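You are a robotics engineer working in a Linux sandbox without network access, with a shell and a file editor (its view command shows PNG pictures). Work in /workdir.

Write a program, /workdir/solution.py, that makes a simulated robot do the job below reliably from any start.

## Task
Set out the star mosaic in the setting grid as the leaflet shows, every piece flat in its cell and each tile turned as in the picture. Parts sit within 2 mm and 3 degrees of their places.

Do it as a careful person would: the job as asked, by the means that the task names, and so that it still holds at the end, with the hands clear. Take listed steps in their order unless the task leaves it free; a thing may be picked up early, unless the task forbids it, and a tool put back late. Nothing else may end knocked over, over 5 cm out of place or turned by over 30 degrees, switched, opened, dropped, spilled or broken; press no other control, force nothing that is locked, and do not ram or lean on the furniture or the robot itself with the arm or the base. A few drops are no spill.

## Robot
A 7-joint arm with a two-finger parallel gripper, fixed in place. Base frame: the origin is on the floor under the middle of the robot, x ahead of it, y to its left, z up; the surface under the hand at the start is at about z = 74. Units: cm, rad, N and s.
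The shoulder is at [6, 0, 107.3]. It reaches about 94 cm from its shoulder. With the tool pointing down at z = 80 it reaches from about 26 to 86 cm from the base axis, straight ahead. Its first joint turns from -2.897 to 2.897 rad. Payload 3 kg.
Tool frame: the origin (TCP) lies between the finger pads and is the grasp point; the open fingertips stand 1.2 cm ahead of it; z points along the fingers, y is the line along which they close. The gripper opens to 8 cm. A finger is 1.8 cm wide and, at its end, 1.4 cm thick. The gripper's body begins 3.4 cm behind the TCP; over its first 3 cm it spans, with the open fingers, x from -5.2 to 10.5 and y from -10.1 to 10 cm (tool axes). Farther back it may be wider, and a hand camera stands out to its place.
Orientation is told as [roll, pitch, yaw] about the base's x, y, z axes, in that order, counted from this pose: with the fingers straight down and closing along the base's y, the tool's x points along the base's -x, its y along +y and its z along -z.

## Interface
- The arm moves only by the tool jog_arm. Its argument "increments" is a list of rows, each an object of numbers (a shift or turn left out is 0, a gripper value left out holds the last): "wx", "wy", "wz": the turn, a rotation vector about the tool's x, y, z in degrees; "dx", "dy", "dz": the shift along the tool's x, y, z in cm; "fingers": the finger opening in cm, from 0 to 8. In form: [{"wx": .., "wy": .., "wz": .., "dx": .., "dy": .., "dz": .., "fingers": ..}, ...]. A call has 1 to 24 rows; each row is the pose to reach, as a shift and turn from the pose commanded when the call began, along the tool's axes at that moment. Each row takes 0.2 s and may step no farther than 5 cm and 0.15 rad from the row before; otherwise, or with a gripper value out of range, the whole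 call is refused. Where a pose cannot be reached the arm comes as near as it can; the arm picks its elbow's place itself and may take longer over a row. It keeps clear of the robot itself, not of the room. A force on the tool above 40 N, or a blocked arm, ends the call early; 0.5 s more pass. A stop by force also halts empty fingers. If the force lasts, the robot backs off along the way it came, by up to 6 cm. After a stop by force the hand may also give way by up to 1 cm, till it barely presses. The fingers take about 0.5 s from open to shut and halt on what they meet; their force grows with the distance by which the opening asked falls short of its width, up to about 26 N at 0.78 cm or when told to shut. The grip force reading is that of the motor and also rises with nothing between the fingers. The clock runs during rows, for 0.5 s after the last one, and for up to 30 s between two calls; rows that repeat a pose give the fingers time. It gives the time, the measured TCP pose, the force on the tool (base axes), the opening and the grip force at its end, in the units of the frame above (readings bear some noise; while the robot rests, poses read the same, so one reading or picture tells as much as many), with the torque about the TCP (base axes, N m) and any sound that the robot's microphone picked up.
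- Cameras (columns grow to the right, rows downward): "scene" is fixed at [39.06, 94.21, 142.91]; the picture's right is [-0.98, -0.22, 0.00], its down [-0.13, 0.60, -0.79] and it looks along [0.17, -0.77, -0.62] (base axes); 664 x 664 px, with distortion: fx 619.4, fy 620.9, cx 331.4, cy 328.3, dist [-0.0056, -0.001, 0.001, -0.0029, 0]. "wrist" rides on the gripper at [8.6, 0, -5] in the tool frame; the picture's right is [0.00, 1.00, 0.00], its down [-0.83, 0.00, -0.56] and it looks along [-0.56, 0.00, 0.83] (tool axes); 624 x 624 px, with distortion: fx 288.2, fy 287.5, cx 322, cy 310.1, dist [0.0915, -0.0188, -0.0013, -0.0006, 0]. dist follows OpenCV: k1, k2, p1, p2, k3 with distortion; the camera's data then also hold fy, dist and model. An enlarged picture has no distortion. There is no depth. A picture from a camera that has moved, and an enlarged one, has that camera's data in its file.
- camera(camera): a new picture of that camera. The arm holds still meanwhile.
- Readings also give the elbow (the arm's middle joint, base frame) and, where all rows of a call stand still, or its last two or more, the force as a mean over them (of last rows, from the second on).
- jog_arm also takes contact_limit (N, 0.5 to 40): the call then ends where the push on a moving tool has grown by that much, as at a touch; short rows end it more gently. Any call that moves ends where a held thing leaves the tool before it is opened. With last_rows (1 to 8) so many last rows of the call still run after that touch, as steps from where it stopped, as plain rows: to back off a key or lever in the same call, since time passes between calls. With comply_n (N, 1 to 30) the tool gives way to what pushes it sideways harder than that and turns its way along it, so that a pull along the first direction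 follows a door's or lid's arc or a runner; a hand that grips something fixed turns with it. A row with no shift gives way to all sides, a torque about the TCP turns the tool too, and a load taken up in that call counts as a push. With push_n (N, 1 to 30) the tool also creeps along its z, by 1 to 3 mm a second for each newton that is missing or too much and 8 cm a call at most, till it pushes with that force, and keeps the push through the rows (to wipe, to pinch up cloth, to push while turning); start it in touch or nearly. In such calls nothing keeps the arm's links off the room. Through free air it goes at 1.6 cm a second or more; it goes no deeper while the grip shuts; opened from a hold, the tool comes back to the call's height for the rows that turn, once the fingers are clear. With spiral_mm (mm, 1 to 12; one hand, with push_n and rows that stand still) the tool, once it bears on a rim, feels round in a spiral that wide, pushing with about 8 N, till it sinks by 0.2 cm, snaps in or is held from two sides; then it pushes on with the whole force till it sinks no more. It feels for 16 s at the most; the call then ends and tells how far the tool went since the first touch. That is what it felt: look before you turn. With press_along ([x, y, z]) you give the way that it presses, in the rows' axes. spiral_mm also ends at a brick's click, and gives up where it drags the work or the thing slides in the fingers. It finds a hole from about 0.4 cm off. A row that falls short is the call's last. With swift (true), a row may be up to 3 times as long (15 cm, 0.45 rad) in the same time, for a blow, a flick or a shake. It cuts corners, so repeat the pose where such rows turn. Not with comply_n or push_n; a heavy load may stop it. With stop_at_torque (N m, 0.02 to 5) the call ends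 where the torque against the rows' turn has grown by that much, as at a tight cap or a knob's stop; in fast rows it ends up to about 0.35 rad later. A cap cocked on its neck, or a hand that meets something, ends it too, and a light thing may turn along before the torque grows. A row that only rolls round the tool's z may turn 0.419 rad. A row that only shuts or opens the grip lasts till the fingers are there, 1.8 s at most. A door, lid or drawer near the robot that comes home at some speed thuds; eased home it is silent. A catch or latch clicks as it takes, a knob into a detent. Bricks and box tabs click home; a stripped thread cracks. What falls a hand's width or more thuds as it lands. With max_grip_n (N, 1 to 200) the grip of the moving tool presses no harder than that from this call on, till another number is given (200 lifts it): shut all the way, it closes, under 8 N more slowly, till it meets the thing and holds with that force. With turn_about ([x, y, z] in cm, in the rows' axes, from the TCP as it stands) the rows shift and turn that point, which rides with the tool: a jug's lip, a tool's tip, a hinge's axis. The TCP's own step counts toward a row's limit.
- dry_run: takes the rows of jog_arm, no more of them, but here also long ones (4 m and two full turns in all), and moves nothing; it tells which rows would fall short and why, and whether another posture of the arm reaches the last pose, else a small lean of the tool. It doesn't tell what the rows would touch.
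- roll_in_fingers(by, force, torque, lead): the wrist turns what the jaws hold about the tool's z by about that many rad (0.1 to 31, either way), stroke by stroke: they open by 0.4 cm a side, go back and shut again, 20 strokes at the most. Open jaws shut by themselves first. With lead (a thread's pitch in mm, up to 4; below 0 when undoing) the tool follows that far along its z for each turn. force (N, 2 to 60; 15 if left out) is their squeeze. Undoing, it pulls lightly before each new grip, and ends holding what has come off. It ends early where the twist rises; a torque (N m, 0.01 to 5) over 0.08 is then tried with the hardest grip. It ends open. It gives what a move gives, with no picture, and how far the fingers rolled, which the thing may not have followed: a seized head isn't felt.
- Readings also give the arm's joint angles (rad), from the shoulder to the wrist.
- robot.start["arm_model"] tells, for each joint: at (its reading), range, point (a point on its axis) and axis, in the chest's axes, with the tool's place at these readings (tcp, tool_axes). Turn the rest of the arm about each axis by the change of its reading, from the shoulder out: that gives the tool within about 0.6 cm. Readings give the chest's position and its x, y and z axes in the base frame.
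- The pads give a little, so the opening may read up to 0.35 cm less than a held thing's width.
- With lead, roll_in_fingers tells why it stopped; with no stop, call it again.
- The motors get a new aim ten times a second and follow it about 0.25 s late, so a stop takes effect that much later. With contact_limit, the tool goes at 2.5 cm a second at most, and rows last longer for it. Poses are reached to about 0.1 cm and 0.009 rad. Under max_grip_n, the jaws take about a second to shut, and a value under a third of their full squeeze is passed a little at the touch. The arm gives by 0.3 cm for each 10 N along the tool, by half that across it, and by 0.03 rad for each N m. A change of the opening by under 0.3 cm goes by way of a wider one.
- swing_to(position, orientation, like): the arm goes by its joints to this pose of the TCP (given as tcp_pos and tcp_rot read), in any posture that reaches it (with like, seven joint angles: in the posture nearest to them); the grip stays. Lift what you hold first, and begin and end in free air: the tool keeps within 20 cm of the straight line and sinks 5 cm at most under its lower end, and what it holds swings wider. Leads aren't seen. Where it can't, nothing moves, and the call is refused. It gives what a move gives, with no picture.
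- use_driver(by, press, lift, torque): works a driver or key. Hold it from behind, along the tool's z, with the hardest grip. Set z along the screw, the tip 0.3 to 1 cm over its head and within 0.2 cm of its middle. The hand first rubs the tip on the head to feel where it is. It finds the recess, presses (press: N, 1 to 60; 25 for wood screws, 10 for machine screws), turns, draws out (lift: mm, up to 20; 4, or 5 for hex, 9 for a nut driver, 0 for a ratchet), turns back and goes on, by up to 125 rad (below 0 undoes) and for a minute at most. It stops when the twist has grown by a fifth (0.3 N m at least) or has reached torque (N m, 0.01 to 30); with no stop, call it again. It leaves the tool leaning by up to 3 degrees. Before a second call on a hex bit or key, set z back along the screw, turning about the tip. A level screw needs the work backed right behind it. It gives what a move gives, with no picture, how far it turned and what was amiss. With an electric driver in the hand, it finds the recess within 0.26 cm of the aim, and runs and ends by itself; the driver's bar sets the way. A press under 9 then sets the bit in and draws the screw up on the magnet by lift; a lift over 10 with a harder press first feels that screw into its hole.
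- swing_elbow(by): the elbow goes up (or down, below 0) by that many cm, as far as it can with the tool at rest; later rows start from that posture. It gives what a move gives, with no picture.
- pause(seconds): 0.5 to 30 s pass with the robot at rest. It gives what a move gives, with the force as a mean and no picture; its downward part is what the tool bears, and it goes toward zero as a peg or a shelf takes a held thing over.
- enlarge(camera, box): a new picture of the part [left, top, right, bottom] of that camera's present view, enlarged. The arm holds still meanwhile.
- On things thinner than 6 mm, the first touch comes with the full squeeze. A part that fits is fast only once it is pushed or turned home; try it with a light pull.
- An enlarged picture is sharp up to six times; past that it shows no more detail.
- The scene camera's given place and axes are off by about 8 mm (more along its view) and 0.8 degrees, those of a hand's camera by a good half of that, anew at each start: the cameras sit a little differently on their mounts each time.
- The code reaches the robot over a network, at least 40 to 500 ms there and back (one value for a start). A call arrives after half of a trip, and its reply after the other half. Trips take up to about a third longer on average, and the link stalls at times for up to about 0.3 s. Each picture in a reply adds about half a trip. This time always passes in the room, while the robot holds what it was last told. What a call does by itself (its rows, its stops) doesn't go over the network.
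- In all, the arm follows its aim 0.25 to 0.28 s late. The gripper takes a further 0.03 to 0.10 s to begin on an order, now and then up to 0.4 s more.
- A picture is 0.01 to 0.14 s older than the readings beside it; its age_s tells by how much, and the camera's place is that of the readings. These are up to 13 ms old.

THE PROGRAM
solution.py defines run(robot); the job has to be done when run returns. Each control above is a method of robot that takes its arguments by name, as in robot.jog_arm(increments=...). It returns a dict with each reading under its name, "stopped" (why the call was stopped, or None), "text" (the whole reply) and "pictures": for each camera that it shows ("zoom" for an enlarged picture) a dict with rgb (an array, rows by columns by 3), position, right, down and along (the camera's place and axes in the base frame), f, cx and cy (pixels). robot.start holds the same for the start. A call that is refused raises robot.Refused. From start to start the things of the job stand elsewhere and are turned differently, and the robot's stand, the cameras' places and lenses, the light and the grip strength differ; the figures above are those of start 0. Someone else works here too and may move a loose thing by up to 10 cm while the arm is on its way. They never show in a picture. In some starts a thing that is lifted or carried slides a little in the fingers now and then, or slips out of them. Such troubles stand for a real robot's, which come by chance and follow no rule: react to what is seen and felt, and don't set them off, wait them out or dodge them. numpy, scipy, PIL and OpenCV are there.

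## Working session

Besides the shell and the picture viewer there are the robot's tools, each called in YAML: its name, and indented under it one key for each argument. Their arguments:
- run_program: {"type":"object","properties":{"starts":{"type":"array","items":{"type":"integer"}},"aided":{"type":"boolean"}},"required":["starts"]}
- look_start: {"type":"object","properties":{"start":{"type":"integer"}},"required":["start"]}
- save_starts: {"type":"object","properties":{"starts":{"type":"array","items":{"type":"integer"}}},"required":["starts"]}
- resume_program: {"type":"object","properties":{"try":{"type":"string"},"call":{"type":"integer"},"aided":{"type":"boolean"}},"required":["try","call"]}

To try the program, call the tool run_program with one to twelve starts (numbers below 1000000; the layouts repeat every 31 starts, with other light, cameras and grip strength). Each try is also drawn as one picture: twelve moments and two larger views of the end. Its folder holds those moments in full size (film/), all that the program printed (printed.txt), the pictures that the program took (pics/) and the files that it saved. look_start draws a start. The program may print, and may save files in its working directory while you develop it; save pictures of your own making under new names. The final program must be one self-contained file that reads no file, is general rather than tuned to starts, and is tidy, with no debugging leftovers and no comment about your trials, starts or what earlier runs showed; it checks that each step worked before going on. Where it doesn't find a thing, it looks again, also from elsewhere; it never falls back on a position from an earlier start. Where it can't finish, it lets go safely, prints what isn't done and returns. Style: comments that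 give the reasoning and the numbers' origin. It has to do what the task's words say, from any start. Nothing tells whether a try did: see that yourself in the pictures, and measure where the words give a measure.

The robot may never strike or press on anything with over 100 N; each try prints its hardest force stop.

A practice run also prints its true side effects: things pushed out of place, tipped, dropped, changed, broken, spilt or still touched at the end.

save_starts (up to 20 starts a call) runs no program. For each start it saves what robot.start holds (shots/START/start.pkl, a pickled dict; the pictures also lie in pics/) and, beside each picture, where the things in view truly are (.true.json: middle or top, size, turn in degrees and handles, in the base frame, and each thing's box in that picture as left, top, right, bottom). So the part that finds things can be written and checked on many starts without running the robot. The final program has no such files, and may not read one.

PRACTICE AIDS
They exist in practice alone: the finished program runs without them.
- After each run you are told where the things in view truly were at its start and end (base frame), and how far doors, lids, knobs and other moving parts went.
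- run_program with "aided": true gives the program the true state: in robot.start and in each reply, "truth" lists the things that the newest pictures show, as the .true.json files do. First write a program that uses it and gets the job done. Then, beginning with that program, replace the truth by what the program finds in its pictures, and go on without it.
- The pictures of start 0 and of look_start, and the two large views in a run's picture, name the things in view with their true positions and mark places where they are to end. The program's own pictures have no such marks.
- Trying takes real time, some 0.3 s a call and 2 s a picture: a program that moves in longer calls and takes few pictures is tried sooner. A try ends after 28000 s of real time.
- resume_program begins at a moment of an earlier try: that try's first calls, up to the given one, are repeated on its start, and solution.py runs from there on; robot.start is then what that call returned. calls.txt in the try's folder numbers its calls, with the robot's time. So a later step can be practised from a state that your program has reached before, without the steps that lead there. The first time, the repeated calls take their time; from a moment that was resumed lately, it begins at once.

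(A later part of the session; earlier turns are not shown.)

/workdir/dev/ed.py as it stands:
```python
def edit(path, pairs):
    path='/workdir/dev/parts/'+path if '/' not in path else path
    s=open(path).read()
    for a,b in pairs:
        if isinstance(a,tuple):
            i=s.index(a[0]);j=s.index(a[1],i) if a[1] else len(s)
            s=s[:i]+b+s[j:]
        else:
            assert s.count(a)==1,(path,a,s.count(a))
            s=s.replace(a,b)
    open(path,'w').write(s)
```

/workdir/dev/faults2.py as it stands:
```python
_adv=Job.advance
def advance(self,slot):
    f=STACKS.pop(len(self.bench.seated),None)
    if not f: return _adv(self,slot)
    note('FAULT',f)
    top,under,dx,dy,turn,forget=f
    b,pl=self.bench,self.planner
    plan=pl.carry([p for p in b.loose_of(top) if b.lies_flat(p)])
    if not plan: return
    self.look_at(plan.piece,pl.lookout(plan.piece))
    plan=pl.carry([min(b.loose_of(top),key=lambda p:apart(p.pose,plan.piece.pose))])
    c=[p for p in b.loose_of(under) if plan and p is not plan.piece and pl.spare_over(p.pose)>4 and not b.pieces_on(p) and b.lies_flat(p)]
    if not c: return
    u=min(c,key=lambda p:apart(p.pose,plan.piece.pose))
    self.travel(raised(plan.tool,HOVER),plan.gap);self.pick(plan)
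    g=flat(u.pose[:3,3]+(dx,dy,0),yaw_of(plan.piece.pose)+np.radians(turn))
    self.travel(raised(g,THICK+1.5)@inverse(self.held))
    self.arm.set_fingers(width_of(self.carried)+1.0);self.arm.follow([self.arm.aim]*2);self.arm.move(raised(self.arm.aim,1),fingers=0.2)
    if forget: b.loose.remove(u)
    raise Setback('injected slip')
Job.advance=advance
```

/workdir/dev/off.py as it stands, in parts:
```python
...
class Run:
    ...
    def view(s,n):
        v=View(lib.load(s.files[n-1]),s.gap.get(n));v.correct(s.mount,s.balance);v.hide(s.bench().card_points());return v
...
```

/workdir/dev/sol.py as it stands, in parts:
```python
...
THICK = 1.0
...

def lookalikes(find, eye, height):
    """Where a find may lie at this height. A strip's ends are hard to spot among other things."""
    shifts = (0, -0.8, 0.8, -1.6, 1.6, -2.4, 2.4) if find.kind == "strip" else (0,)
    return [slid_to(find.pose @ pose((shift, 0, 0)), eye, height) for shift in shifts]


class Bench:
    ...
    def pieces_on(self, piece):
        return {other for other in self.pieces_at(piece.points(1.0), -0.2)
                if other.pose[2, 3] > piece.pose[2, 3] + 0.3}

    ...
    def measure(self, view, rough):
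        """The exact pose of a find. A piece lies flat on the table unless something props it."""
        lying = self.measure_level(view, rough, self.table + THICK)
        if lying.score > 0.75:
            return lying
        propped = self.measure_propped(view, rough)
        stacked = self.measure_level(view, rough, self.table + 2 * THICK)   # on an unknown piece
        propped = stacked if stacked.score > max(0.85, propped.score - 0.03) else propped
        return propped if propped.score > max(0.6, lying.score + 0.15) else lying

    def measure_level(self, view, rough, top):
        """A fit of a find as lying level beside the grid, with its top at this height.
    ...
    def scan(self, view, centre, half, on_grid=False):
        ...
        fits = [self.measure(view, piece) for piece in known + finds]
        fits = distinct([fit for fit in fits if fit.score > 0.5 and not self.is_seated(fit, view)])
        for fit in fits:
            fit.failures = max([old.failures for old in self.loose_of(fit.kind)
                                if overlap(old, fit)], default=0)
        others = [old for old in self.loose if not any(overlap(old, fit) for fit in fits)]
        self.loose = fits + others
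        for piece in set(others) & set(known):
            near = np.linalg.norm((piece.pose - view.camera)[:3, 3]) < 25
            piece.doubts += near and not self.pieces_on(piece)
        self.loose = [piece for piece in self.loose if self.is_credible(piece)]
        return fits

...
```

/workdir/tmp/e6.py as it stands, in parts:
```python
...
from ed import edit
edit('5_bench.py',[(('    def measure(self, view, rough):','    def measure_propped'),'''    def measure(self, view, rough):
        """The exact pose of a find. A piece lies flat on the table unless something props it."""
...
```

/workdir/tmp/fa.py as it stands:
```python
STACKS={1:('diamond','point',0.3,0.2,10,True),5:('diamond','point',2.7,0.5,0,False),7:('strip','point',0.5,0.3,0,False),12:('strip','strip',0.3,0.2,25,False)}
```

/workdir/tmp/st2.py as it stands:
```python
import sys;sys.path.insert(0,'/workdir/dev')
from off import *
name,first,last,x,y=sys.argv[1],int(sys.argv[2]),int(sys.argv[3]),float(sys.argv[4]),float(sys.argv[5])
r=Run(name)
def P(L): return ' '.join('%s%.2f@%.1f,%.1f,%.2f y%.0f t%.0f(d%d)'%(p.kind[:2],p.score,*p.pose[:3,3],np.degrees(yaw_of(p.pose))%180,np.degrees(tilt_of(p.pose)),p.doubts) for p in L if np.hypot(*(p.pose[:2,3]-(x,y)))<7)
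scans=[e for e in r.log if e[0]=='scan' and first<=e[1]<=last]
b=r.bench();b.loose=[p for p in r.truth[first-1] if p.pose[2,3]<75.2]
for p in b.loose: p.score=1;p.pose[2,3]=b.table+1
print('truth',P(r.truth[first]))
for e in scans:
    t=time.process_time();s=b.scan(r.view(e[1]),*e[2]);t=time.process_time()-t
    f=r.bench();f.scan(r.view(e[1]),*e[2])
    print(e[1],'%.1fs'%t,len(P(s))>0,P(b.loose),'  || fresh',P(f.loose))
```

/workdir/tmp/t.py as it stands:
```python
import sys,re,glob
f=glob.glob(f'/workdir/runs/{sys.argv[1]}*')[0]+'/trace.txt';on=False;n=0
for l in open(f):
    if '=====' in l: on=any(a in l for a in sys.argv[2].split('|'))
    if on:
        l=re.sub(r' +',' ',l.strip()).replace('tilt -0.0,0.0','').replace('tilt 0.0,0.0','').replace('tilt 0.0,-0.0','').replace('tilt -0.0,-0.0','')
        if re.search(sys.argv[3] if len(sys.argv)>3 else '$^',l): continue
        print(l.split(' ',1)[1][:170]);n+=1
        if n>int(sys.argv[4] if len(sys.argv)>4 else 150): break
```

```bash
cd /workdir; (python tmp/st2.py 019_start72 79 99 60 -27;python tmp/st2.py 019_start76 78 98 66 -27; python tmp/st2.py 019_start74 80 106 58 -13) > tmp/r1.txt & python tmp/st2.py 019_start73 44 106 56 -20 > tmp/r2.txt; wait; cat tmp/r1.txt tmp/r2.txt | grep -v False | cut -c1-200
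```

```text
truth st0.00@60.3,-26.9,76.00 y30 t0(d0) st0.00@59.8,-26.9,75.00 y2 t0(d0)
79 3.8s True st0.92@60.3,-27.0,76.04 y30 t0(d0) st0.92@59.9,-27.0,75.04 y2 t0(d0)   || fresh st0.92@60.3,-27.0,76.04 y30 t0(d0) st0.92@59.9,-27.0,75.04 y2 t0(d0)
96 8.1s True st0.93@60.3,-26.9,76.04 y30 t0(d0) st0.86@59.9,-26.9,75.04 y2 t0(d0)   || fresh st0.93@60.3,-26.9,76.04 y30 t0(d0) st0.86@59.9,-26.9,75.04 y2 t0(d0)
97 9.3s True st0.93@59.9,-27.0,75.04 y2 t0(d0) st0.93@60.3,-26.9,76.04 y30 t0(d1)   || fresh st0.93@59.9,-27.0,75.04 y2 t0(d0)
98 5.8s True st0.97@59.7,-26.2,76.04 y47 t0(d0) st0.95@59.9,-26.9,75.04 y2 t0(d0) st0.93@60.3,-26.9,76.04 y30 t0(d2)   || fresh st0.97@59.7,-26.2,76.04 y47 t0(d0) st0.95@59.9,-26.9,75.04 y2 t0(d0)
99 10.0s True st0.93@59.8,-26.9,75.04 y2 t0(d0) st0.97@59.7,-26.2,76.04 y47 t0(d1)   || fresh st0.93@59.8,-26.9,75.04 y2 t0(d0)
truth st0.00@66.2,-26.3,76.00 y26 t0(d0) st0.00@65.9,-26.5,75.00 y175 t0(d0)
78 3.4s True st0.95@66.2,-26.4,76.03 y26 t0(d0) st0.88@65.9,-26.5,75.03 y175 t0(d0)   || fresh st0.95@66.2,-26.4,76.03 y26 t0(d0) st0.88@65.9,-26.5,75.03 y175 t0(d0)
95 9.0s True st0.97@66.2,-26.4,76.03 y26 t0(d0) st0.92@65.9,-26.6,75.03 y175 t0(d0)   || fresh st0.97@66.2,-26.4,76.03 y26 t0(d0) st0.92@65.9,-26.6,75.03 y175 t0(d0)
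96 10.0s True st0.89@65.9,-26.0,76.03 y39 t0(d0) st0.87@65.8,-26.4,75.03 y175 t0(d0) st0.97@66.2,-26.4,76.03 y26 t0(d1)   || fresh st0.89@65.9,-26.0,76.03 y39 t0(d0) st0.87@65.8,-26.4,75.03 y175 t0(d0
97 8.9s True st0.97@65.9,-26.0,76.03 y39 t0(d0) st0.92@65.9,-26.5,75.03 y175 t0(d0) st0.97@66.2,-26.4,76.03 y26 t0(d2)   || fresh st0.97@65.9,-26.0,76.03 y39 t0(d0) st0.92@65.9,-26.5,75.03 y175 t0(d0)
98 8.6s True st0.91@65.9,-25.8,76.03 y40 t0(d0) st0.88@66.0,-26.4,75.03 y175 t0(d0)   || fresh st0.91@65.9,-25.8,76.03 y40 t0(d0) st0.88@65.8,-26.4,75.03 y175 t0(d0)
truth st0.00@58.5,-12.3,76.00 y31 t0(d0) st0.00@58.3,-12.7,75.00 y173 t0(d0)
80 3.1s True st0.93@58.5,-12.4,76.03 y31 t0(d0) st0.91@58.3,-12.8,75.03 y173 t0(d0)   || fresh st0.93@58.5,-12.4,76.03 y31 t0(d0) st0.91@58.3,-12.8,75.03 y173 t0(d0)
95 7.1s True st0.90@58.2,-12.7,75.03 y173 t0(d0) st0.79@58.4,-12.3,76.03 y31 t0(d0)   || fresh st0.90@58.2,-12.7,75.03 y173 t0(d0)
96 6.2s True st0.83@58.2,-12.7,75.03 y173 t0(d0)   || fresh st0.83@58.2,-12.7,75.03 y173 t0(d0)
98 5.3s True st0.84@58.2,-12.7,75.03 y173 t0(d0) st0.81@58.4,-12.4,76.03 y31 t0(d0)   || fresh st0.84@58.2,-12.7,75.03 y173 t0(d0)
101 7.2s True st0.95@58.5,-12.2,76.03 y31 t0(d0) st0.77@58.2,-12.6,75.03 y173 t0(d0)   || fresh st0.95@58.5,-12.2,76.03 y31 t0(d0) st0.71@58.2,-12.8,75.03 y175 t0(d0)
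105 1.6s True st0.87@57.2,-13.6,75.03 y30 t0(d0) st0.77@58.2,-12.6,75.03 y173 t0(d0)   || fresh st0.87@57.2,-13.6,75.03 y30 t0(d0)
106 6.0s True st0.88@58.4,-12.3,76.03 y31 t0(d0) st0.57@58.3,-12.7,75.03 y173 t0(d0)   || fresh st0.88@58.4,-12.3,76.03 y31 t0(d0)
truth po0.00@55.4,-20.8,75.00 y54 t0(d0) st0.00@55.9,-20.4,76.00 y178 t0(d0)
44 5.6s True st0.92@56.1,-20.4,76.19 y178 t1(d0) po1.00@55.4,-20.8,75.04 y54 t0(d0)   || fresh 
55 6.6s True st0.94@56.0,-20.3,76.04 y178 t0(d0) po1.00@55.4,-20.8,75.04 y54 t0(d0)   || fresh st0.94@56.0,-20.3,76.04 y178 t0(d0)
60 8.0s True st0.80@55.9,-20.4,76.04 y178 t0(d0) po1.00@55.4,-20.8,75.04 y54 t0(d0)   || fresh st0.53@55.5,-19.9,75.04 y1 t0(d0)
64 9.2s True st0.89@55.9,-20.4,76.04 y178 t0(d0) po1.00@55.4,-20.8,75.04 y54 t0(d0)   || fresh st0.89@55.9,-20.4,76.04 y178 t0(d0)
65 8.0s True st0.88@55.9,-20.5,76.04 y178 t0(d0) po1.00@55.4,-20.8,75.04 y54 t0(d0)   || fresh st0.88@55.9,-20.5,76.04 y178 t0(d0)
66 8.6s True st0.82@55.7,-20.5,75.99 y179 t1(d0) po1.00@55.4,-20.8,75.04 y54 t0(d0)   || fresh 
69 8.6s True st1.00@56.0,-20.4,76.04 y178 t0(d0) po1.00@55.4,-20.8,75.04 y54 t0(d0)   || fresh st1.00@56.0,-20.4,76.04 y178 t0(d0)
74 4.3s True st0.93@56.0,-20.3,76.04 y178 t0(d0) po1.00@55.4,-20.8,75.04 y54 t0(d0)   || fresh st0.93@56.0,-20.3,76.04 y178 t0(d0)
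87 7.3s True st0.90@56.0,-20.4,76.04 y178 t0(d0) po1.00@55.4,-20.8,75.04 y54 t0(d0)   || fresh st0.90@56.0,-20.4,76.04 y178 t0(d0)
88 5.1s True st0.84@55.9,-20.5,76.04 y178 t0(d0) po1.00@55.4,-20.8,75.04 y54 t0(d0)   || fresh 
89 7.1s True st0.83@55.8,-20.5,76.08 y179 t1(d0) po1.00@55.4,-20.8,75.04 y54 t0(d0)   || fresh 
92 7.4s True st1.00@56.0,-20.4,76.04 y178 t0(d0) po1.00@55.4,-20.8,75.04 y54 t0(d0)   || fresh st1.00@56.0,-20.4,76.04 y178 t0(d0)
```

```bash
cd /workdir; cat > tmp/e7.py <<'EOF'
import sys;sys.path.insert(0,'/workdir/dev')
from ed import edit
edit('5_bench.py',[('''        stacked = self.measure_level(view, rough, self.table + 2 * THICK)   # on an unknown piece
        propped = stacked if stacked.score > max(0.85, propped.score - 0.03) else propped
''','''        if is_near(rough, view):
            stacked = self.measure_level(view, rough, self.table + 2 * THICK)   # on what it hides
            propped = stacked if stacked.score > max(0.85, propped.score - 0.03) else propped
'''),
('''            near = np.linalg.norm((piece.pose - view.camera)[:3, 3]) < 25
            piece.doubts += near and not self.pieces_on(piece)
''','''            piece.doubts += is_near(piece, view) and not self.pieces_on(piece)
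'''),
('''def lookalikes(''','''def is_near(piece, view):
    """Within 25 a tile looks 2 px wider for each cm that it lies higher, and is seldom missed."""
    return np.linalg.norm((piece.pose - view.camera)[:3, 3]) < 25


def lookalikes(''')])
EOF
python tmp/e7.py
sed -i 's/if plan and p is not plan.piece and pl.spare_over(p.pose)>4/if plan and p is not plan.piece and pl.spare_over(p.pose)>4 and p.pose[0,3]<76/' dev/faults2.py
echo "STACKS={1:('diamond','point',0.3,0.2,10,True),7:('strip','point',0.5,0.3,0,False),12:('strip','strip',0.3,0.2,25,False)}" > tmp/fa.py; dev/build.sh dbg; cat tmp/fa.py dev/faults2.py >> solution.py; awk 'length>100' dev/sol.py
```

```text
(no output)
```

run_program:
  starts: [72,73,74,76,77]
  aided: true

```text
start 72: the program ran to its end; ended at 1799 s after 802 calls; force stops 0; side effects: none; picture: runs/020_start72/film.png
truly, at the start (base frame, cm): sun mosaic tile middle [45.3, 30.4, 74.5], turned -2.0 degrees; point mosaic tile middle [49.8, -19.2, 74.5], turned 62.0 degrees; point mosaic tile middle [64.1, 29.2, 74.5], turned 99.0 degrees; diamond mosaic tile middle [79.7, 38.8, 74.5], turned -92.0 degrees; border strip middle [69.5, 55.3, 74.5], turned 14.0 degrees; sun mosaic tile middle [64.1, -8.6, 74.5], turned -24.0 degrees; point mosaic tile middle [57.5, 37.8, 74.5], turned 70.0 degrees; point mosaic tile middle [46.1, 0.8, 74.5], turned -164.0 degrees; diamond mosaic tile middle [45.7, 21.0, 74.5], turned 22.0 degrees; border strip middle [57.5, 46.5, 74.5], turned 5.0 degrees; sun mosaic tile middle [81.9, 30.8, 74.5], turned 88.0 degrees; point mosaic tile middle [81.5, -10.5, 74.5], turned -161.0 degrees; point mosaic tile middle [58.1, -19.9, 74.5], turned 81.0 degrees; diamond mosaic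 tile middle [72.0, -11.5, 74.5], turned -85.0 degrees; border strip middle [61.1, -27.5, 74.5], turned 2.0 degrees; sun mosaic tile middle [83.3, -19.9, 74.5], turned 62.0 degrees
truly, at the end (base frame, cm): sun mosaic tile middle [70.8, 12.6, 75.3], turned 0.0 degrees; point mosaic tile middle [60.4, 12.6, 75.3], turned 180.0 degrees; point mosaic tile middle [65.6, 2.2, 75.3], turned -90.0 degrees; diamond mosaic tile middle [76.0, 2.2, 75.3], turned -90.0 degrees; border strip middle [56.7, 10.0, 75.3], turned -90.0 degrees; sun mosaic tile middle [65.6, 12.6, 75.3], turned 90.0 degrees; point mosaic tile middle [65.6, 17.8, 75.3], turned 0.0 degrees; point mosaic tile middle [60.4, 7.4, 75.3], turned 90.0 degrees; diamond mosaic tile middle [60.4, 17.8, 75.3], turned 0.0 degrees; border strip middle [79.7, 10.0, 75.3], turned -90.0 degrees; sun mosaic tile middle [65.6, 7.4, 75.3], turned 180.0 degrees; point mosaic tile middle [70.8, 2.2, 75.3], turned 180.0 degrees; point mosaic tile middle [70.8, 17.8, 75.3], turned 90.0 degrees; diamond mosaic tile middle [76.0, 17.8, 75.3], turned -90.0 degrees; border strip middle [68.2, 21.5, 75.3], turned 0.0 degrees; sun mosaic tile middle [70.8, 7.4, 75.3], turned -90.0 degrees
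step 2, sun 2: injected slip
step 3, point 4: injected slip
step 5, diamond 1: injected slip
step 6, strip 2: the piece does not settle into its cell
step 6, strip 2: the piece does not settle into its cell
step 6, strip 2: the piece does not go down into its cell
step 6, strip 4: the fingers did not close on the piece's width
step 6, strip 4: the piece is not felt at its cell
step 6, strip 4: the fingers did not close on the piece's width
step 6, strip 4: the fingers did not close on the piece's width
Not done (Trouble('no strip can be gripped')): step 6, strip 4
robot time 1798.4 cpu 215 pics 153

start 73: the program ran to its end; ended at 1282 s after 593 calls; force stops 0; side effects: none; picture: runs/020_start73/film.png
truly, at the start (base frame, cm): sun mosaic tile middle [49.0, 29.2, 74.5], turned -9.0 degrees; point mosaic tile middle [55.4, -20.8, 74.5], turned 54.0 degrees; point mosaic tile middle [65.2, 29.8, 74.5], turned 84.0 degrees; diamond mosaic tile middle [81.5, 37.8, 74.5], turned -95.0 degrees; border strip middle [62.1, 54.2, 74.5], turned -20.0 degrees; sun mosaic tile middle [66.2, -10.1, 74.5], turned -12.0 degrees; point mosaic tile middle [56.9, 39.6, 74.5], turned 86.0 degrees; point mosaic tile middle [54.1, -8.8, 74.5], turned 173.0 degrees; diamond mosaic tile middle [49.0, 20.8, 74.5], turned -37.0 degrees; border strip middle [74.4, 43.8, 74.5], turned 2.0 degrees; sun mosaic tile middle [80.2, 30.0, 74.5], turned 92.0 degrees; point mosaic tile middle [81.1, -10.8, 74.5], turned -173.0 degrees; point mosaic tile middle [63.6, -17.0, 74.5], turned 91.0 degrees; diamond mosaic tile middle [73.5, -10.0, 74.5], turned -89.0 degrees; border strip middle [74.7, -24.5, 74.5], turned 4.0 degrees; sun mosaic tile middle [90.9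, -17.2, 74.5], turned 66.0 degrees
truly, at the end (base frame, cm): sun mosaic tile middle [70.8, 12.6, 75.3], turned 0.0 degrees; point mosaic tile middle [60.4, 12.6, 75.3], turned 180.0 degrees; point mosaic tile middle [65.6, 2.2, 75.3], turned -90.0 degrees; diamond mosaic tile middle [76.0, 2.2, 75.3], turned -90.0 degrees; border strip middle [56.7, 10.0, 75.3], turned 90.0 degrees; sun mosaic tile middle [65.6, 12.6, 75.3], turned 90.0 degrees; point mosaic tile middle [65.6, 17.8, 75.3], turned 0.0 degrees; point mosaic tile middle [60.4, 7.4, 75.3], turned 90.0 degrees; diamond mosaic tile middle [76.0, 17.8, 75.3], turned -90.0 degrees; border strip middle [68.2, -1.5, 75.3], turned 0.0 degrees; sun mosaic tile middle [65.6, 7.4, 75.3], turned -180.0 degrees; point mosaic tile middle [70.8, 2.2, 75.3], turned 180.0 degrees; point mosaic tile middle [70.8, 17.8, 75.3], turned 90.0 degrees; diamond mosaic tile middle [60.4, 17.8, 75.3], turned -90.0 degrees; border strip middle [68.2, 21.5, 75.3], turned 0.0 degrees; sun mosaic tile middle [70.8, 7.4, 75.3], turned -90.0 degrees
step 2, sun 2: injected slip
step 3, point 4: injected slip
step 5, diamond 1: injected slip
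The mosaic is set out.
robot time 1281.6 cpu 229 pics 104

start 74: the program ran to its end; ended at 2201 s after 992 calls; force stops 0; side effects: star strip2 is still touched; picture: runs/020_start74/film.png
truly, at the start (base frame, cm): sun mosaic tile middle [46.9, 28.6, 74.5], turned 3.0 degrees; point mosaic tile middle [47.3, -18.8, 74.5], turned 95.0 degrees; point mosaic tile middle [65.7, 30.8, 74.5], turned 89.0 degrees; diamond mosaic tile middle [82.9, 39.1, 74.5], turned -83.0 degrees; border strip middle [60.4, 52.4, 74.5], turned 6.0 degrees; sun mosaic tile middle [65.7, -7.9, 74.5], turned 7.0 degrees; point mosaic tile middle [57.1, 41.6, 74.5], turned 103.0 degrees; point mosaic tile middle [56.6, -9.1, 74.5], turned 157.0 degrees; diamond mosaic tile middle [46.6, 19.3, 74.5], turned 29.0 degrees; border strip middle [75.1, 46.5, 74.5], turned 1.0 degrees; sun mosaic tile middle [79.8, 32.0, 74.5], turned 93.0 degrees; point mosaic tile middle [80.8, -8.3, 74.5], turned -149.0 degrees; point mosaic tile middle [57.1, -19.4, 74.5], turned 104.0 degrees; diamond mosaic tile middle [73.1, -10.4, 74.5], turned -87.0 degrees; border strip middle [66.2, -26.7, 74.5], turned -7.0 degrees; sun mosaic tile middle [83.2, -20.7, 74.5], turned 104.0 degrees
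truly, at the end (base frame, cm): sun mosaic tile middle [70.8, 12.6, 75.3], turned 0.0 degrees; point mosaic tile middle [70.7, 2.2, 75.3], turned -180.0 degrees; point mosaic tile middle [65.6, 2.2, 75.3], turned -90.0 degrees; diamond mosaic tile middle [76.0, 2.3, 75.3], turned -90.0 degrees; border strip middle [51.0, 5.3, 74.5], turned -90.0 degrees; sun mosaic tile middle [65.6, 12.6, 75.3], turned 90.0 degrees; point mosaic tile middle [65.5, 17.8, 75.3], turned 0.0 degrees; point mosaic tile middle [60.4, 7.5, 75.3], turned 90.0 degrees; diamond mosaic tile middle [60.4, 17.9, 75.3], turned 0.0 degrees; sun mosaic tile middle [65.6, 7.5, 75.3], turned -180.0 degrees; point mosaic tile middle [76.0, 7.4, 75.3], turned 0.0 degrees; point mosaic tile middle [70.8, 17.8, 75.3], turned 90.0 degrees; diamond mosaic tile middle [76.0, 17.9, 75.3], turned -90.0 degrees; border strip middle [79.9, 10.3, 76.3], turned 90.0 degrees; sun mosaic tile middle [70.8, 7.5, 75.3], turned -90.0 degrees; point mosaic tile middle [76.0, 12.7, 75.3], turned -90.0 degrees
es not settle into its cell
step 6, strip 1: stopped in row 7: the held thing left the tool; the commanded pose is now the measured one
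step 6, strip 1: the piece does not go down into its cell
urn _adv(self,slot)
                     ~~~~^^^^^^^^^^^
  File "solution.py", line 1644, in advance
    self.seat(slot, piece)
    ~~~~~~~~~^^^^^^^^^^^^^
  File "solution.py", line 1582, in seat
    height = fit and self.press_on(fit.pose, level)
                     ~~~~~~~~~~~~~^^^^^^^^^^^^^^^^^
  File "solution.py", line 1801, in g
    r=f(self,*a,**k)
  File "solution.py", line 1556, in press_on
    height = self.touch(tool, 0.9, where[2, 3] - level + 0.8)
  File "solution.py", line 1448, in touch
    return self.arm.tool[2, 3] if self.arm.feel(raised(tool, -below)) else None
                                  ~~~~~~~~~~~~~^^^^^^^^^^^^^^^^^^^^^^
  File "solution.py", line 1801, in g
    r=f(self,*a,**k)
  File "solution.py", line 797, in feel
    return self.follow(self.glide(self.aim, target, 0.1, eased=False), contact_limit=limit)
           ~~~~~~~~~~~^^^^^^^^^^^^^^^^^^^^^^^^^^^^^^^^^^^^^^^^^^^^^^^^^^^^^^^^^^^^^^^^^^^^^
  File "solution.py", line 776, in follow
    reply = self.robot.jog_arm(increments=rows, **options)
  File "solution.py", line 1787, in call
    if s.t>CAP: raise RuntimeError('time cap')
                ^^^^^^^^^^^^^^^^^^^^^^^^^^^^^^
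RuntimeError: time cap

Not done (RuntimeError('time cap')): step 6, strip 1; step 6, strip 2; step 6, strip 3; step 6, strip 4
Traceback (most recent call last):
  File "solution.py", line 1847, in run
    try: _run(SPY)
         ~~~~^^^^^
  File "solution.py", line 1776, in run
    job.withdraw()
    ~~~~~~~~~~~~^^
  File "solution.py", line 1762, in withdraw
    self.rise_to(TABLE + 9, fingers=8)
    ~~~~~~~~~~~~^^^^^^^^^^^^^^^^^^^^^^
  File "solution.py", line 1443, in rise_to
    self.arm.move(raised(self.arm.aim, max(0.0, height - self.arm.aim[2, 3])), 1.5, fingers)
    ~~~~~~~~~~~~~^^^^^^^^^^^^^^^^^^^^^^^^^^^^^^^^^^^^^^^^^^^^^^^^^^^^^^^^^^^^^^^^^^^^^^^^^^^
  File "solution.py", line 793, in move
    self.follow(self.glide(self.aim, target, step), fingers)
    ~~~~~~~~~~~^^^^^^^^^^^^^^^^^^^^^^^^^^^^^^^^^^^^^^^^^^^^^
  File "solution.py", line 776, in follow
    reply = self.robot.jog_arm(increments=rows, **options)
  File "solution.py", line 1787, in call
    if s.t>CAP: raise RuntimeError('time cap')
                ^^^^^^^^^^^^^^^^^^^^^^^^^^^^^^
RuntimeError: time cap

robot time 2200.9 cpu 260 pics 160

start 76: the program ran to its end; ended at 1163 s after 558 calls; force stops 0; side effects: none; picture: runs/020_start76/film.png
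truly, at the start (base frame, cm): sun mosaic tile middle [45.3, 29.4, 74.5], turned -36.0 degrees; point mosaic tile middle [48.1, -5.2, 74.5], turned 93.0 degrees; point mosaic tile middle [65.9, 31.0, 74.5], turned 58.0 degrees; diamond mosaic tile middle [82.9, 39.7, 74.5], turned -119.0 degrees; border strip middle [58.0, 52.9, 74.5], turned 1.0 degrees; sun mosaic tile middle [64.5, -9.4, 74.5], turned 9.0 degrees; point mosaic tile middle [62.2, 38.3, 74.5], turned 88.0 degrees; point mosaic tile middle [56.7, -14.8, 74.5], turned -172.0 degrees; diamond mosaic tile middle [53.9, 33.9, 74.5], turned 0.0 degrees; border strip middle [70.4, 46.0, 74.5], turned 3.0 degrees; sun mosaic tile middle [81.0, 30.3, 74.5], turned 115.0 degrees; point mosaic tile middle [80.7, -11.7, 74.5], turned 179.0 degrees; point mosaic tile middle [64.8, -19.2, 74.5], turned 79.0 degrees; diamond mosaic tile middle [73.3, -9.6, 74.5], turned -87.0 degrees; border strip middle [68.9, -27.0, 74.5], turned -5.0 degrees; sun mosaic tile middle [92.4, -14.1, 74.5], turned 64.0 degrees
truly, at the end (base frame, cm): sun mosaic tile middle [70.8, 12.6, 75.3], turned 0.0 degrees; point mosaic tile middle [60.4, 7.4, 75.3], turned 90.0 degrees; point mosaic tile middle [76.0, 7.4, 75.3], turned 0.0 degrees; diamond mosaic tile middle [76.0, 2.2, 75.3], turned 180.0 degrees; border strip middle [68.2, 21.5, 75.3], turned 0.0 degrees; sun mosaic tile middle [65.6, 12.6, 75.3], turned 90.0 degrees; point mosaic tile middle [65.6, 17.8, 75.3], turned 1.0 degrees; point mosaic tile middle [70.8, 2.2, 75.3], turned 180.0 degrees; diamond mosaic tile middle [60.4, 17.8, 75.3], turned 0.0 degrees; border strip middle [79.7, 10.0, 75.3], turned -90.0 degrees; sun mosaic tile middle [65.6, 7.4, 75.3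], turned 180.0 degrees; point mosaic tile middle [60.4, 12.6, 75.3], turned 180.0 degrees; point mosaic tile middle [65.6, 2.2, 75.3], turned -90.0 degrees; diamond mosaic tile middle [60.4, 2.2, 75.3], turned -90.0 degrees; border strip middle [56.7, 10.0, 75.3], turned 90.0 degrees; sun mosaic tile middle [70.8, 7.4, 75.3], turned -89.0 degrees
step 2, sun 2: injected slip
step 3, point 4: injected slip
step 5, diamond 1: injected slip
The mosaic is set out.
robot time 1162.9 cpu 111 pics 86

start 77: the program ran to its end; ended at 1293 s after 629 calls; force stops 1, the hardest at 40 N; side effects: none; picture: runs/020_start77/film.png
truly, at the start (base frame, cm): sun mosaic tile middle [50.7, 39.2, 74.5], turned -29.0 degrees; point mosaic tile middle [53.2, -21.4, 74.5], turned 106.0 degrees; point mosaic tile middle [63.7, 30.3, 74.5], turned 93.0 degrees; diamond mosaic tile middle [81.2, 38.1, 74.5], turned -72.0 degrees; border strip middle [66.4, 52.2, 74.5], turned -12.0 degrees; sun mosaic tile middle [64.0, -10.9, 74.5], turned -15.0 degrees; point mosaic tile middle [64.8, 38.6, 74.5], turned 91.0 degrees; point mosaic tile middle [46.8, -2.8, 74.5], turned -159.0 degrees; diamond mosaic tile middle [55.4, 30.9, 74.5], turned -19.0 degrees; border strip middle [69.5, 44.2, 74.5], turned -1.0 degrees; sun mosaic tile middle [80.3, 28.0, 74.5], turned 88.0 degrees; point mosaic tile middle [83.3, -8.2, 74.5], turned 154.0 degrees; point mosaic tile middle [64.1, -18.4, 74.5], turned 96.0 degrees; diamond mosaic tile middle [75.2, -8.1, 74.5], turned -102.0 degrees; border strip middle [71.5, -26.1, 74.5], turned -10.0 degrees; sun mosaic tile middle [83.5, -16.0, 74.5], turned 84.0 degrees
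truly, at the end (base frame, cm): sun mosaic tile middle [65.6, 12.6, 75.3], turned 90.0 degrees; point mosaic tile middle [60.4, 12.6, 75.3], turned 180.0 degrees; point mosaic tile middle [65.6, 2.2, 75.3], turned -90.0 degrees; diamond mosaic tile middle [76.0, 2.2, 75.3], turned -90.0 degrees; border strip middle [56.7, 10.0, 75.3], turned 90.0 degrees; sun mosaic tile middle [70.8, 12.6, 75.3], turned 0.0 degrees; point mosaic tile middle [65.6, 17.8, 75.3], turned 0.0 degrees; point mosaic tile middle [70.8, 17.8, 75.3], turned 89.0 degrees; diamond mosaic tile middle [60.4, 17.8, 75.3], turned 0.0 degrees; border strip middle [79.7, 10.0, 75.3], turned 90.0 degrees; sun mosaic tile middle [65.6, 7.4, 75.3], turned -180.0 degrees; point mosaic tile middle [70.8, 2.2, 75.3], turned 180.0 degrees; point mosaic tile middle [60.4, 7.4, 75.3], turned 90.0 degrees; diamond mosaic tile middle [76.0, 17.8, 75.3], turned -90.0 degrees; border strip middle [68.2, -1.5, 75.3], turned 0.0 degrees; sun mosaic tile middle [70.8, 7.4, 75.3], turned -90.0 degrees
step 2, sun 2: injected slip
step 2, sun 2: the fingers did not close on the piece's width
step 3, point 3: stopped in row 16: the force on the tool passed its limit at 40 N (the readings are from after the stop); the commanded pose is now the measured one
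step 3, point 3: the piece is not seen at its cell
step 3, point 4: injected slip
step 5, diamond 1: injected slip
The mosaic is set out.
robot time 1292.9 cpu 170 pics 111
```

```bash
cd /workdir; python tmp/t.py 020_start72 "strip" "xxx" 170
```

```text
p084 ===== step 6, strip 1
p085 scan 3 st1.00@70,55,75.0 st0.88@58,46,75.0
p085 plan set strip 0.88 [57.60 46.45 75.03] yaw 4.7  | grasp [55.79 46.30 75.63] yaw 4.7  gap 3.0
p085 TRUE err [ 0.1 -0.05 0.03] yaw 5.0 tilt 0
p085 picked gap 1.75 held [1.78 0.00 -0.63] yaw 0.0 
p086 held [1.75 -0.01 -0.63] yaw -0.1  fits 1.00 1.00 1
p086 down True [0.02 0.02 0.56] yaw 0.0 tilt -0.1,0.1 lag [ 0.02 -0.02 -0. ]
p087 inspect 1.00 [0.01 -0.09 0.00] yaw 0.0 
p087 TRUE err [ 0.11 -0.04 0.03] yaw -90.0 tilt 0
p087 proud 0.015
p087 ===== step 6, strip 2
p088 scan 2 st0.71@60,-27,75.0
p088 plan set strip 0.71 [59.90 -27.03 75.03] yaw 2.1  | grasp [58.09 -27.10 75.63] yaw 2.1  gap 3.0
p088 TRUE err [ 0. -0.13 0.03] yaw 2.0 tilt 0
p088 picked gap 1.77 held [1.79 0.00 -0.60] yaw -0.0 
p089 held [2.37 0.12 -0.79] yaw 0.5 tilt -8.5,0.1 fits 0.81 0.92 19
p089 down True [0.22 0.01 1.51] yaw -0.2 tilt 0.1,0.1 lag [0.22 0.02 0. ]
p090 held [2.45 0.12 -0.80] yaw 0.6 tilt -8.5,0.1 fits 0.88 0.88 1
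p090 down True [0.03 -0.01 1.62] yaw -0.1 tilt -0.2,0.1 lag [0.18 0.01 0. ]
p091 held [2.43 0.11 -0.80] yaw 0.6 tilt -8.5,0.1 fits 0.89 0.89 1
p091 down True [-0.07 -0.01 0.86] yaw -0.0 tilt -0.5,0.1 lag [ 0.06 -0.01 -0. ]
p092 held [2.40 0.13 -0.79] yaw 0.4 tilt -8.5,0.1 fits 0.69 0.69 1
p092 down True [0.11 -0.08 0.89] yaw -0.2 tilt -0.2,0.2 lag [ 0.15 -0.07 -0. ]
p092 down True [0.13 0.02 0.94] yaw -0.1 tilt 0.1,-0.0 lag [ 0.17 0.02 -0. ]
p093 inspect 0.00 [0.00 0.00 0.00] yaw 0.0 
p093 TRUE err [ 0.42 -0.05 -0.27] yaw 0.0 tilt 1
p093 proud 1.265
p093 NUDGE from [0.08 0.10 1.32] yaw 0.3 tilt 0.6,-0.0
p094 inspect 0.00 [0.00 0.00 0.00] yaw 0.0 
p094 TRUE err [ 0.32 -0.05 -0.27] yaw 0.0 tilt 1
p094 proud 1.275
p094 NUDGE from [-0.16 -0.06 1.39] yaw 0.9 tilt -0.1,0.0
p095 inspect 0.00 [0.00 0.00 0.00] yaw 0.0 
p095 TRUE err [ 0.32 -0.05 -0.27] yaw 0.0 tilt 1
p095 proud 1.285
p095 NUDGE from [0.33 -0.11 1.35] yaw -0.4 tilt -0.2,-0.0
p096 inspect 0.00 [0.00 0.00 0.00] yaw 0.0 
p096 TRUE err [ 0.32 -0.05 -0.27] yaw 0.0 tilt 1
p096 proud 1.275
p096 NUDGE from [-0.41 -0.04 1.29] yaw -1.2 tilt 0.3,0.0
p096 PRINT step 6, strip 2: the piece does not settle into its cell
p096 RECOVER
p097 scan 2
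p098 inspect 0.00 [0.00 0.00 0.00] yaw 0.0 
p098 TRUE err [ 0.32 -0.05 -0.27] yaw 0.0 tilt 1
p098 proud 1.265
p098 NUDGE from [0.37 -0.07 1.37] yaw -0.3 tilt 0.2,-0.0
p099 inspect 0.00 [0.00 0.00 0.00] yaw 0.0 
p099 TRUE err [ 0.32 -0.05 -0.27] yaw 0.0 tilt 1
p099 proud 1.285
p099 NUDGE from [-0.67 0.05 1.28] yaw 0.8 tilt 0.9,0.0
p100 inspect 0.00 [0.00 0.00 0.00] yaw 0.0 
p100 TRUE err [ 0.32 -0.05 -0.27] yaw 0.0 tilt 1
p100 proud 1.285
p100 NUDGE from [0.39 -0.08 1.35] yaw 0.9 tilt 1.5,-0.0
p101 inspect 0.00 [0.00 0.00 0.00] yaw 0.0 
p101 TRUE err [ 0.32 -0.05 -0.27] yaw 0.0 tilt 1
p101 proud 1.275
p101 NUDGE from [-0.15 0.18 1.34] yaw -0.3 tilt 0.4,0.0
p101 PRINT step 6, strip 2: the piece does not settle into its cell
p101 RECOVER
p102 scan 2 st0.63@68,21,76.5
p103 scan 2
p104 scan 1
p105 scan 1 st1.00@70,55,75.0
p105 plan slide strip 1.00 [69.56 55.37 75.03] yaw 14.0  | grasp [67.96 55.63 76.71] yaw 109.8 tilt 6.1,-15.8 gap 0.5 | goal [60.83 53.19 75.03] yaw 14.0 
p105 TRUE err [0.06 0.07 0.03] yaw 14.0 tilt 0
p106 scan 1 st0.96@61,53,75.0
p106 plan set strip 0.96 [60.89 53.14 75.03] yaw 14.1  | grasp [59.13 52.70 75.63] yaw 14.1  gap 3.0
p106 TRUE err [0.09 0.04 0.03] yaw 14.0 tilt 0
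p106 picked gap 1.75 held [1.90 0.00 -0.47] yaw -0.0 
p107 held [1.95 -0.01 -0.47] yaw 0.0  fits 0.98 0.98 1
p107 down True [-0.04 0.03 1.83] yaw -0.2 tilt -0.0,-0.1 lag [-0.04 0.04 0. ]
p108 held [1.97 -0.02 -0.47] yaw 0.0  fits 0.97 0.97 1
p108 down True [-0.05 0.01 1.73] yaw -0.2 tilt -0.0,-0.2 lag [-0.08 0.04 0. ]
p109 held [1.98 -0.02 -0.47] yaw 0.1  fits 0.95 0.95 1
p109 down True [0.02 -0.03 1.70] yaw -0.1 tilt -0.0,-0.2 lag [-0.04 0. 0. ]
p110 held [1.98 -0.02 -0.47] yaw 0.1  fits 0.97 0.97 1
p110 down True [0.02 -0.01 1.71] yaw -0.1 tilt -0.0,-0.2 lag [-0. -0. 0.]
p110 PRINT step 6, strip 2: the piece does not go down into its cell
p110 RECOVER
p110 down True [-0.97 5.46 -0.78] yaw -0.1 tilt -0.0,-0.1 lag [-0.02 0.01 -0. ]
p111 scan 2 st0.99@67,27,75.0 st0.96@68,22,75.9
p112 inspect 0.79 [0.42 -0.06 0.39] yaw -1.3 tilt 0.2,0.0
p112 TRUE err [-0.11 -0.09 0.13] yaw 0.0 tilt 1
p112 proud 0.295
p112 NUDGE from [0.42 -0.06 0.40] yaw -1.3 tilt 0.2,0.0
p113 inspect 0.84 [0.03 -0.03 0.00] yaw 0.0 
p113 TRUE err [-0.01 -0.03 0.03] yaw 0.0 tilt 0
p113 proud -0.015
p113 ===== step 6, strip 3
p114 scan 1 st0.92@67,27,75.0
p114 plan set strip 0.92 [67.24 26.96 75.03] yaw -0.0  | grasp [65.43 26.96 75.63] yaw -0.0  gap 3.0
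p114 TRUE err [ 0.04 -0.04 0.03] yaw 0.0 tilt 0
p114 picked gap 1.75 held [1.84 0.00 -0.56] yaw -0.0 
p115 held [1.86 -0.01 -0.56] yaw -0.0  fits 0.99 0.99 1
p115 down True [-0.07 -0.02 0.64] yaw 0.2 tilt -0.0,0.1 lag [-0.02 0.07 -0. ]
p116 inspect 0.99 [-0.02 0.07 0.00] yaw 0.0 
p116 TRUE err [ 0.09 -0.04 0.03] yaw -90.0 tilt 0
p116 proud -0.035
p116 ===== step 6, strip 4
p116 SURVEY
p117 scan 0
p118 scan 0
p119 scan 0
p120 scan 0
p121 scan 0
p122 scan 0
p123 scan 0
p124 scan 0
p125 scan 0
p126 scan 0
p127 scan 0
p128 scan 1 st0.91@69,19,76.5
p129 scan 1
p130 scan 1
p131 scan 0
p131 SURVEY
p132 scan 0
p133 scan 0
p134 scan 0
p135 scan 0
p136 scan 0
p137 scan 0
p138 scan 0
p139 scan 0
p140 scan 0
p141 scan 0
p142 scan 0
p143 scan 2 st0.92@69,19,76.5 st0.72@70,-1,76.1
p144 scan 2
p145 scan 2 st0.74@68,-1,76.3
p145 plan set strip 0.74 [67.96 -1.37 76.33] yaw -0.3  | grasp [69.76 -1.38 77.15] yaw 179.7  gap 3.0
p145 TRUE err [ 11.26 -11.37 0.53] yaw -90.0 tilt 0
p145 PRINT step 6, strip 4: the fingers did not close on the piece's width
p145 RECOVER
p146 scan 2
p147 inspect 0.99 [-0.02 -0.06 -0.00] yaw -0.0 
p147 TRUE err [-11.5 -11.61 0.03] yaw -90.0 tilt 0
p147 proud None
p147 PRINT step 6, strip 4: the piece is not felt at its cell
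p147 RECOVER
p148 scan 2
p149 scan 2 st0.66@68,-1,76.4
p149 plan set strip 0.66 [67.84 -1.36 76.39] yaw -0.3  | grasp [69.65 -1.37 77.21] yaw 179.7  gap 3.0
p149 TRUE err [ 11.14 -11.36 0.59] yaw -90.0 tilt 0
p149 PRINT step 6, strip 4: the fingers did not close on the piece's width
p149 RECOVER
p150 scan 2
p151 scan 2 st0.67@68,-1,76.4
p151 plan set strip 0.67 [67.77 -1.40 76.42] yaw -0.4  | grasp [69.58 -1.41 77.24] yaw 179.6  gap 3.0
p151 TRUE err [ 11.07 -11.4 0.62] yaw -90.0 tilt 0
p151 PRINT step 6, strip 4: the fingers did not close on the piece's width
p151 RECOVER
p152 scan 2
p153 scan 2 st0.62@68,-1,76.1
p153 PRINT Not done (Trouble('no strip can be gripped')): step 6, strip 4
```

```bash
cd /workdir; python tmp/t.py 020_start74 "strip" "xxx" 110
```

```text
p090 ===== step 6, strip 1
p091 scan 4 st0.67@70,-33,75.0
p091 plan set strip 0.67 [70.07 -33.48 75.04] yaw 9.9  | grasp [68.59 -33.74 75.64] yaw 9.9  gap 3.0
p091 TRUE err [-0.33 -0.18 -0.96] yaw 19.0 tilt 0
p091 picked gap 1.77 held [1.44 -0.00 -0.67] yaw 0.0 
p092 held [1.47 -0.08 -0.67] yaw -0.0  fits 0.67 0.67 1
p092 down True [0.01 -0.08 0.51] yaw -0.3 tilt -0.2,0.2 lag [ 0.08 0.02 -0. ]
p093 inspect 0.00 [-0.00 0.00 0.00] yaw 0.0 
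p093 TRUE err [-0.05 -0.26 -0.96] yaw 90.0 tilt 0
p093 proud 0.985
p093 NUDGE from [0.31 -0.10 1.10] yaw 0.4 tilt -0.5,0.0
p094 inspect 0.00 [-0.00 0.00 0.00] yaw 0.0 
p094 TRUE err [ 0.15 0.24 -0.96] yaw 90.0 tilt 0
p094 proud 0.985
p094 NUDGE from [-0.30 0.14 1.05] yaw 0.1 tilt 0.1,0.0
p095 inspect 0.00 [-0.00 0.00 0.00] yaw 0.0 
p095 TRUE err [-0.25 -0.36 -0.96] yaw 90.0 tilt 0
p095 proud 0.975
p095 NUDGE from [0.20 -0.15 1.07] yaw 1.2 tilt 1.2,-0.0
p096 inspect 0.00 [-0.00 0.00 0.00] yaw 0.0 
p096 TRUE err [ 0.15 0.04 -0.96] yaw 90.0 tilt 0
p096 proud 0.985
p096 NUDGE from [0.05 0.01 1.13] yaw -0.3 tilt -0.6,-0.0
p096 PRINT step 6, strip 1: the piece does not settle into its cell
p096 RECOVER
p097 scan 4
p098 inspect 0.00 [-0.00 0.00 0.00] yaw 0.0 
p098 TRUE err [ 0.05 0.54 -0.96] yaw 90.0 tilt 0
p098 proud 0.985
p098 NUDGE from [-0.62 0.07 1.05] yaw -0.4 tilt 0.5,-0.0
p099 inspect 0.00 [-0.00 0.00 0.00] yaw 0.0 
p099 TRUE err [-0.15 -0.46 -0.96] yaw 90.0 tilt 0
p099 proud 0.975
p099 NUDGE from [0.48 -0.10 1.08] yaw 0.1 tilt -0.5,0.0
p100 inspect 0.00 [-0.00 0.00 0.00] yaw 0.0 
p100 TRUE err [ 0.15 0.34 -0.96] yaw 91.0 tilt 0
p100 proud 0.985
p100 NUDGE from [-0.35 0.15 1.06] yaw 0.6 tilt -0.1,0.0
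p101 inspect 0.46 [2.16 0.19 0.34] yaw -0.4 tilt -0.3,-0.0
p101 TRUE err [-0.44 2.19 -0.62] yaw 90.0 tilt 0
p101 proud 0.965
p101 NUDGE from [-0.05 -0.21 1.12] yaw -0.1 tilt 0.4,-0.0
p101 PRINT step 6, strip 1: the piece does not settle into its cell
p101 RECOVER
p102 scan 3
p103 scan 3 st0.90@60,52,75.0
p103 plan set strip 0.90 [60.21 52.47 75.04] yaw 5.9  | grasp [58.72 52.31 75.64] yaw 5.9  gap 3.0
p103 TRUE err [-0.19 0.07 0.04] yaw 6.0 tilt 0
p103 picked gap 1.73 held [1.59 -0.00 -0.70] yaw 0.0 
p104 held [1.57 0.01 -0.70] yaw -0.0  fits 1.00 1.00 1
p104 down True [-0.09 0.13 1.95] yaw 0.2 tilt -0.0,0.2 lag [0.12 0.09 0. ]
p105 held [1.59 0.01 -0.70] yaw 0.0  fits 0.90 0.90 1
p105 down True [0.08 0.04 1.97] yaw 0.2 tilt -0.1,0.5 lag [ 0.11 -0.01 0. ]
p106 held [1.55 0.01 -0.70] yaw -0.0  fits 0.99 0.99 1
p106 down True [0.07 -0.04 1.97] yaw -0.3 tilt -0.0,0.2 lag [ 0.04 -0.08 0. ]
p107 held [1.53 0.02 -0.70] yaw -0.0  fits 0.98 0.98 1
p107 down True [-0.09 0.10 1.98] yaw -0.3 tilt -0.0,0.2 lag [0.14 0.04 0. ]
p107 PRINT step 6, strip 1: the piece does not go down into its cell
p107 RECOVER
p107 down True [3.47 -28.77 -0.80] yaw -0.3 tilt 0.1,-0.2 lag [-0.07 -0.03 -0. ]
p108 scan 4
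p109 inspect 0.00 [-0.00 0.00 0.00] yaw 0.0 
p109 TRUE err [ 0.15 -0.16 -0.96] yaw 90.0 tilt 0
p109 proud 0.975
p109 NUDGE from [0.11 0.03 1.06] yaw 0.7 tilt 0.1,-0.0
p110 inspect 0.00 [-0.00 0.00 0.00] yaw 0.0 
p110 TRUE err [ 0.05 0.24 -0.96] yaw 90.0 tilt 0
p110 proud 0.965
p110 NUDGE from [-0.29 0.09 1.07] yaw -0.3 tilt 0.4,0.0
p111 inspect 0.00 [-0.00 0.00 0.00] yaw 0.0 
p111 TRUE err [-0.35 -0.36 -0.96] yaw 91.0 tilt 0
p111 proud 0.965
p111 NUDGE from [0.36 0.04 1.06] yaw 0.3 tilt 0.3,0.0
p112 inspect 0.49 [0.33 0.13 0.42] yaw -0.7 tilt -0.4,-0.0
p112 TRUE err [-0.68 0.36 -0.54] yaw 91.0 tilt 0
p112 proud 0.965
p112 NUDGE from [-0.09 -0.11 1.00] yaw 0.1 tilt -0.1,-0.0
p112 PRINT step 6, strip 1: the piece does not settle into its cell
p112 RECOVER
p113 scan 3
p114 scan 3 st0.97@51,6,75.0
p114 plan set strip 0.97 [50.89 6.37 75.04] yaw -90.1  | grasp [50.89 7.87 75.64] yaw -90.1  gap 3.0
p114 TRUE err [-0.01 0.07 0.04] yaw -90.0 tilt 0
p114 picked gap 1.74 held [1.58 0.00 -0.49] yaw -0.0 
p115 held [1.60 0.03 -0.49] yaw 0.1  fits 0.99 0.99 1
p115 down True [-0.07 0.15 2.01] yaw -0.2 tilt 0.3,0.1 lag [0.16 0.07 0. ]
p116 held [1.57 0.03 -0.49] yaw 0.1  fits 0.96 0.96 1
p116 down True [0.06 0.12 2.00] yaw -0.1 tilt 0.2,0.3 lag [ 0.23 -0. 0. ]
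p117 held [1.53 0.04 -0.49] yaw 0.1  fits 0.95 0.95 1
p117 down True [0.09 -0.05 2.00] yaw -0.1 tilt 0.2,0.2 lag [ 0.11 -0.09 0. ]
p118 held [1.51 0.04 -0.49] yaw 0.1  fits 0.86 0.86 1
p118 down True [-0.01 -0.02 1.98] yaw -0.0 tilt 0.2,0.2 lag [ 0.06 -0.05 0. ]
p118 PRINT step 6, strip 1: the piece does not go down into its cell
p118 RECOVER
p118 down True [3.52 -28.74 -0.82] yaw -0.0 tilt 0.1,0.1 lag [-0.04 -0.08 -0. ]
p119 scan 4
p120 inspect 0.00 [-0.00 0.00 0.00] yaw 0.0 
p120 TRUE err [-0.35 -0.16 -0.96] yaw 90.0 tilt 0
p120 proud 0.975
p120 NUDGE from [0.16 -0.06 1.01] yaw 0.2 tilt -0.4,0.0
p121 inspect 0.00 [-0.00 0.00 0.00] yaw 0.0 
p121 TRUE err [ 0.05 0.24 -0.96] yaw 90.0 tilt 0
p121 proud 0.985
p121 NUDGE from [-0.28 0.08 1.06] yaw -0.3 tilt 0.1,0.0
p122 inspect 0.00 [-0.00 0.00 0.00] yaw 0.0 
p122 TRUE err [-0.25 -0.26 -0.96] yaw 90.0 tilt 0
p122 proud 0.985
p122 NUDGE from [0.20 -0.07 1.05] yaw 1.0 tilt 0.6,0.0
p123 inspect 0.00 [-0.00 0.00 0.00] yaw 0.0 
p123 TRUE err [-0.05 0.44 -0.96] yaw 90.0 tilt 0
p123 proud 0.995
```

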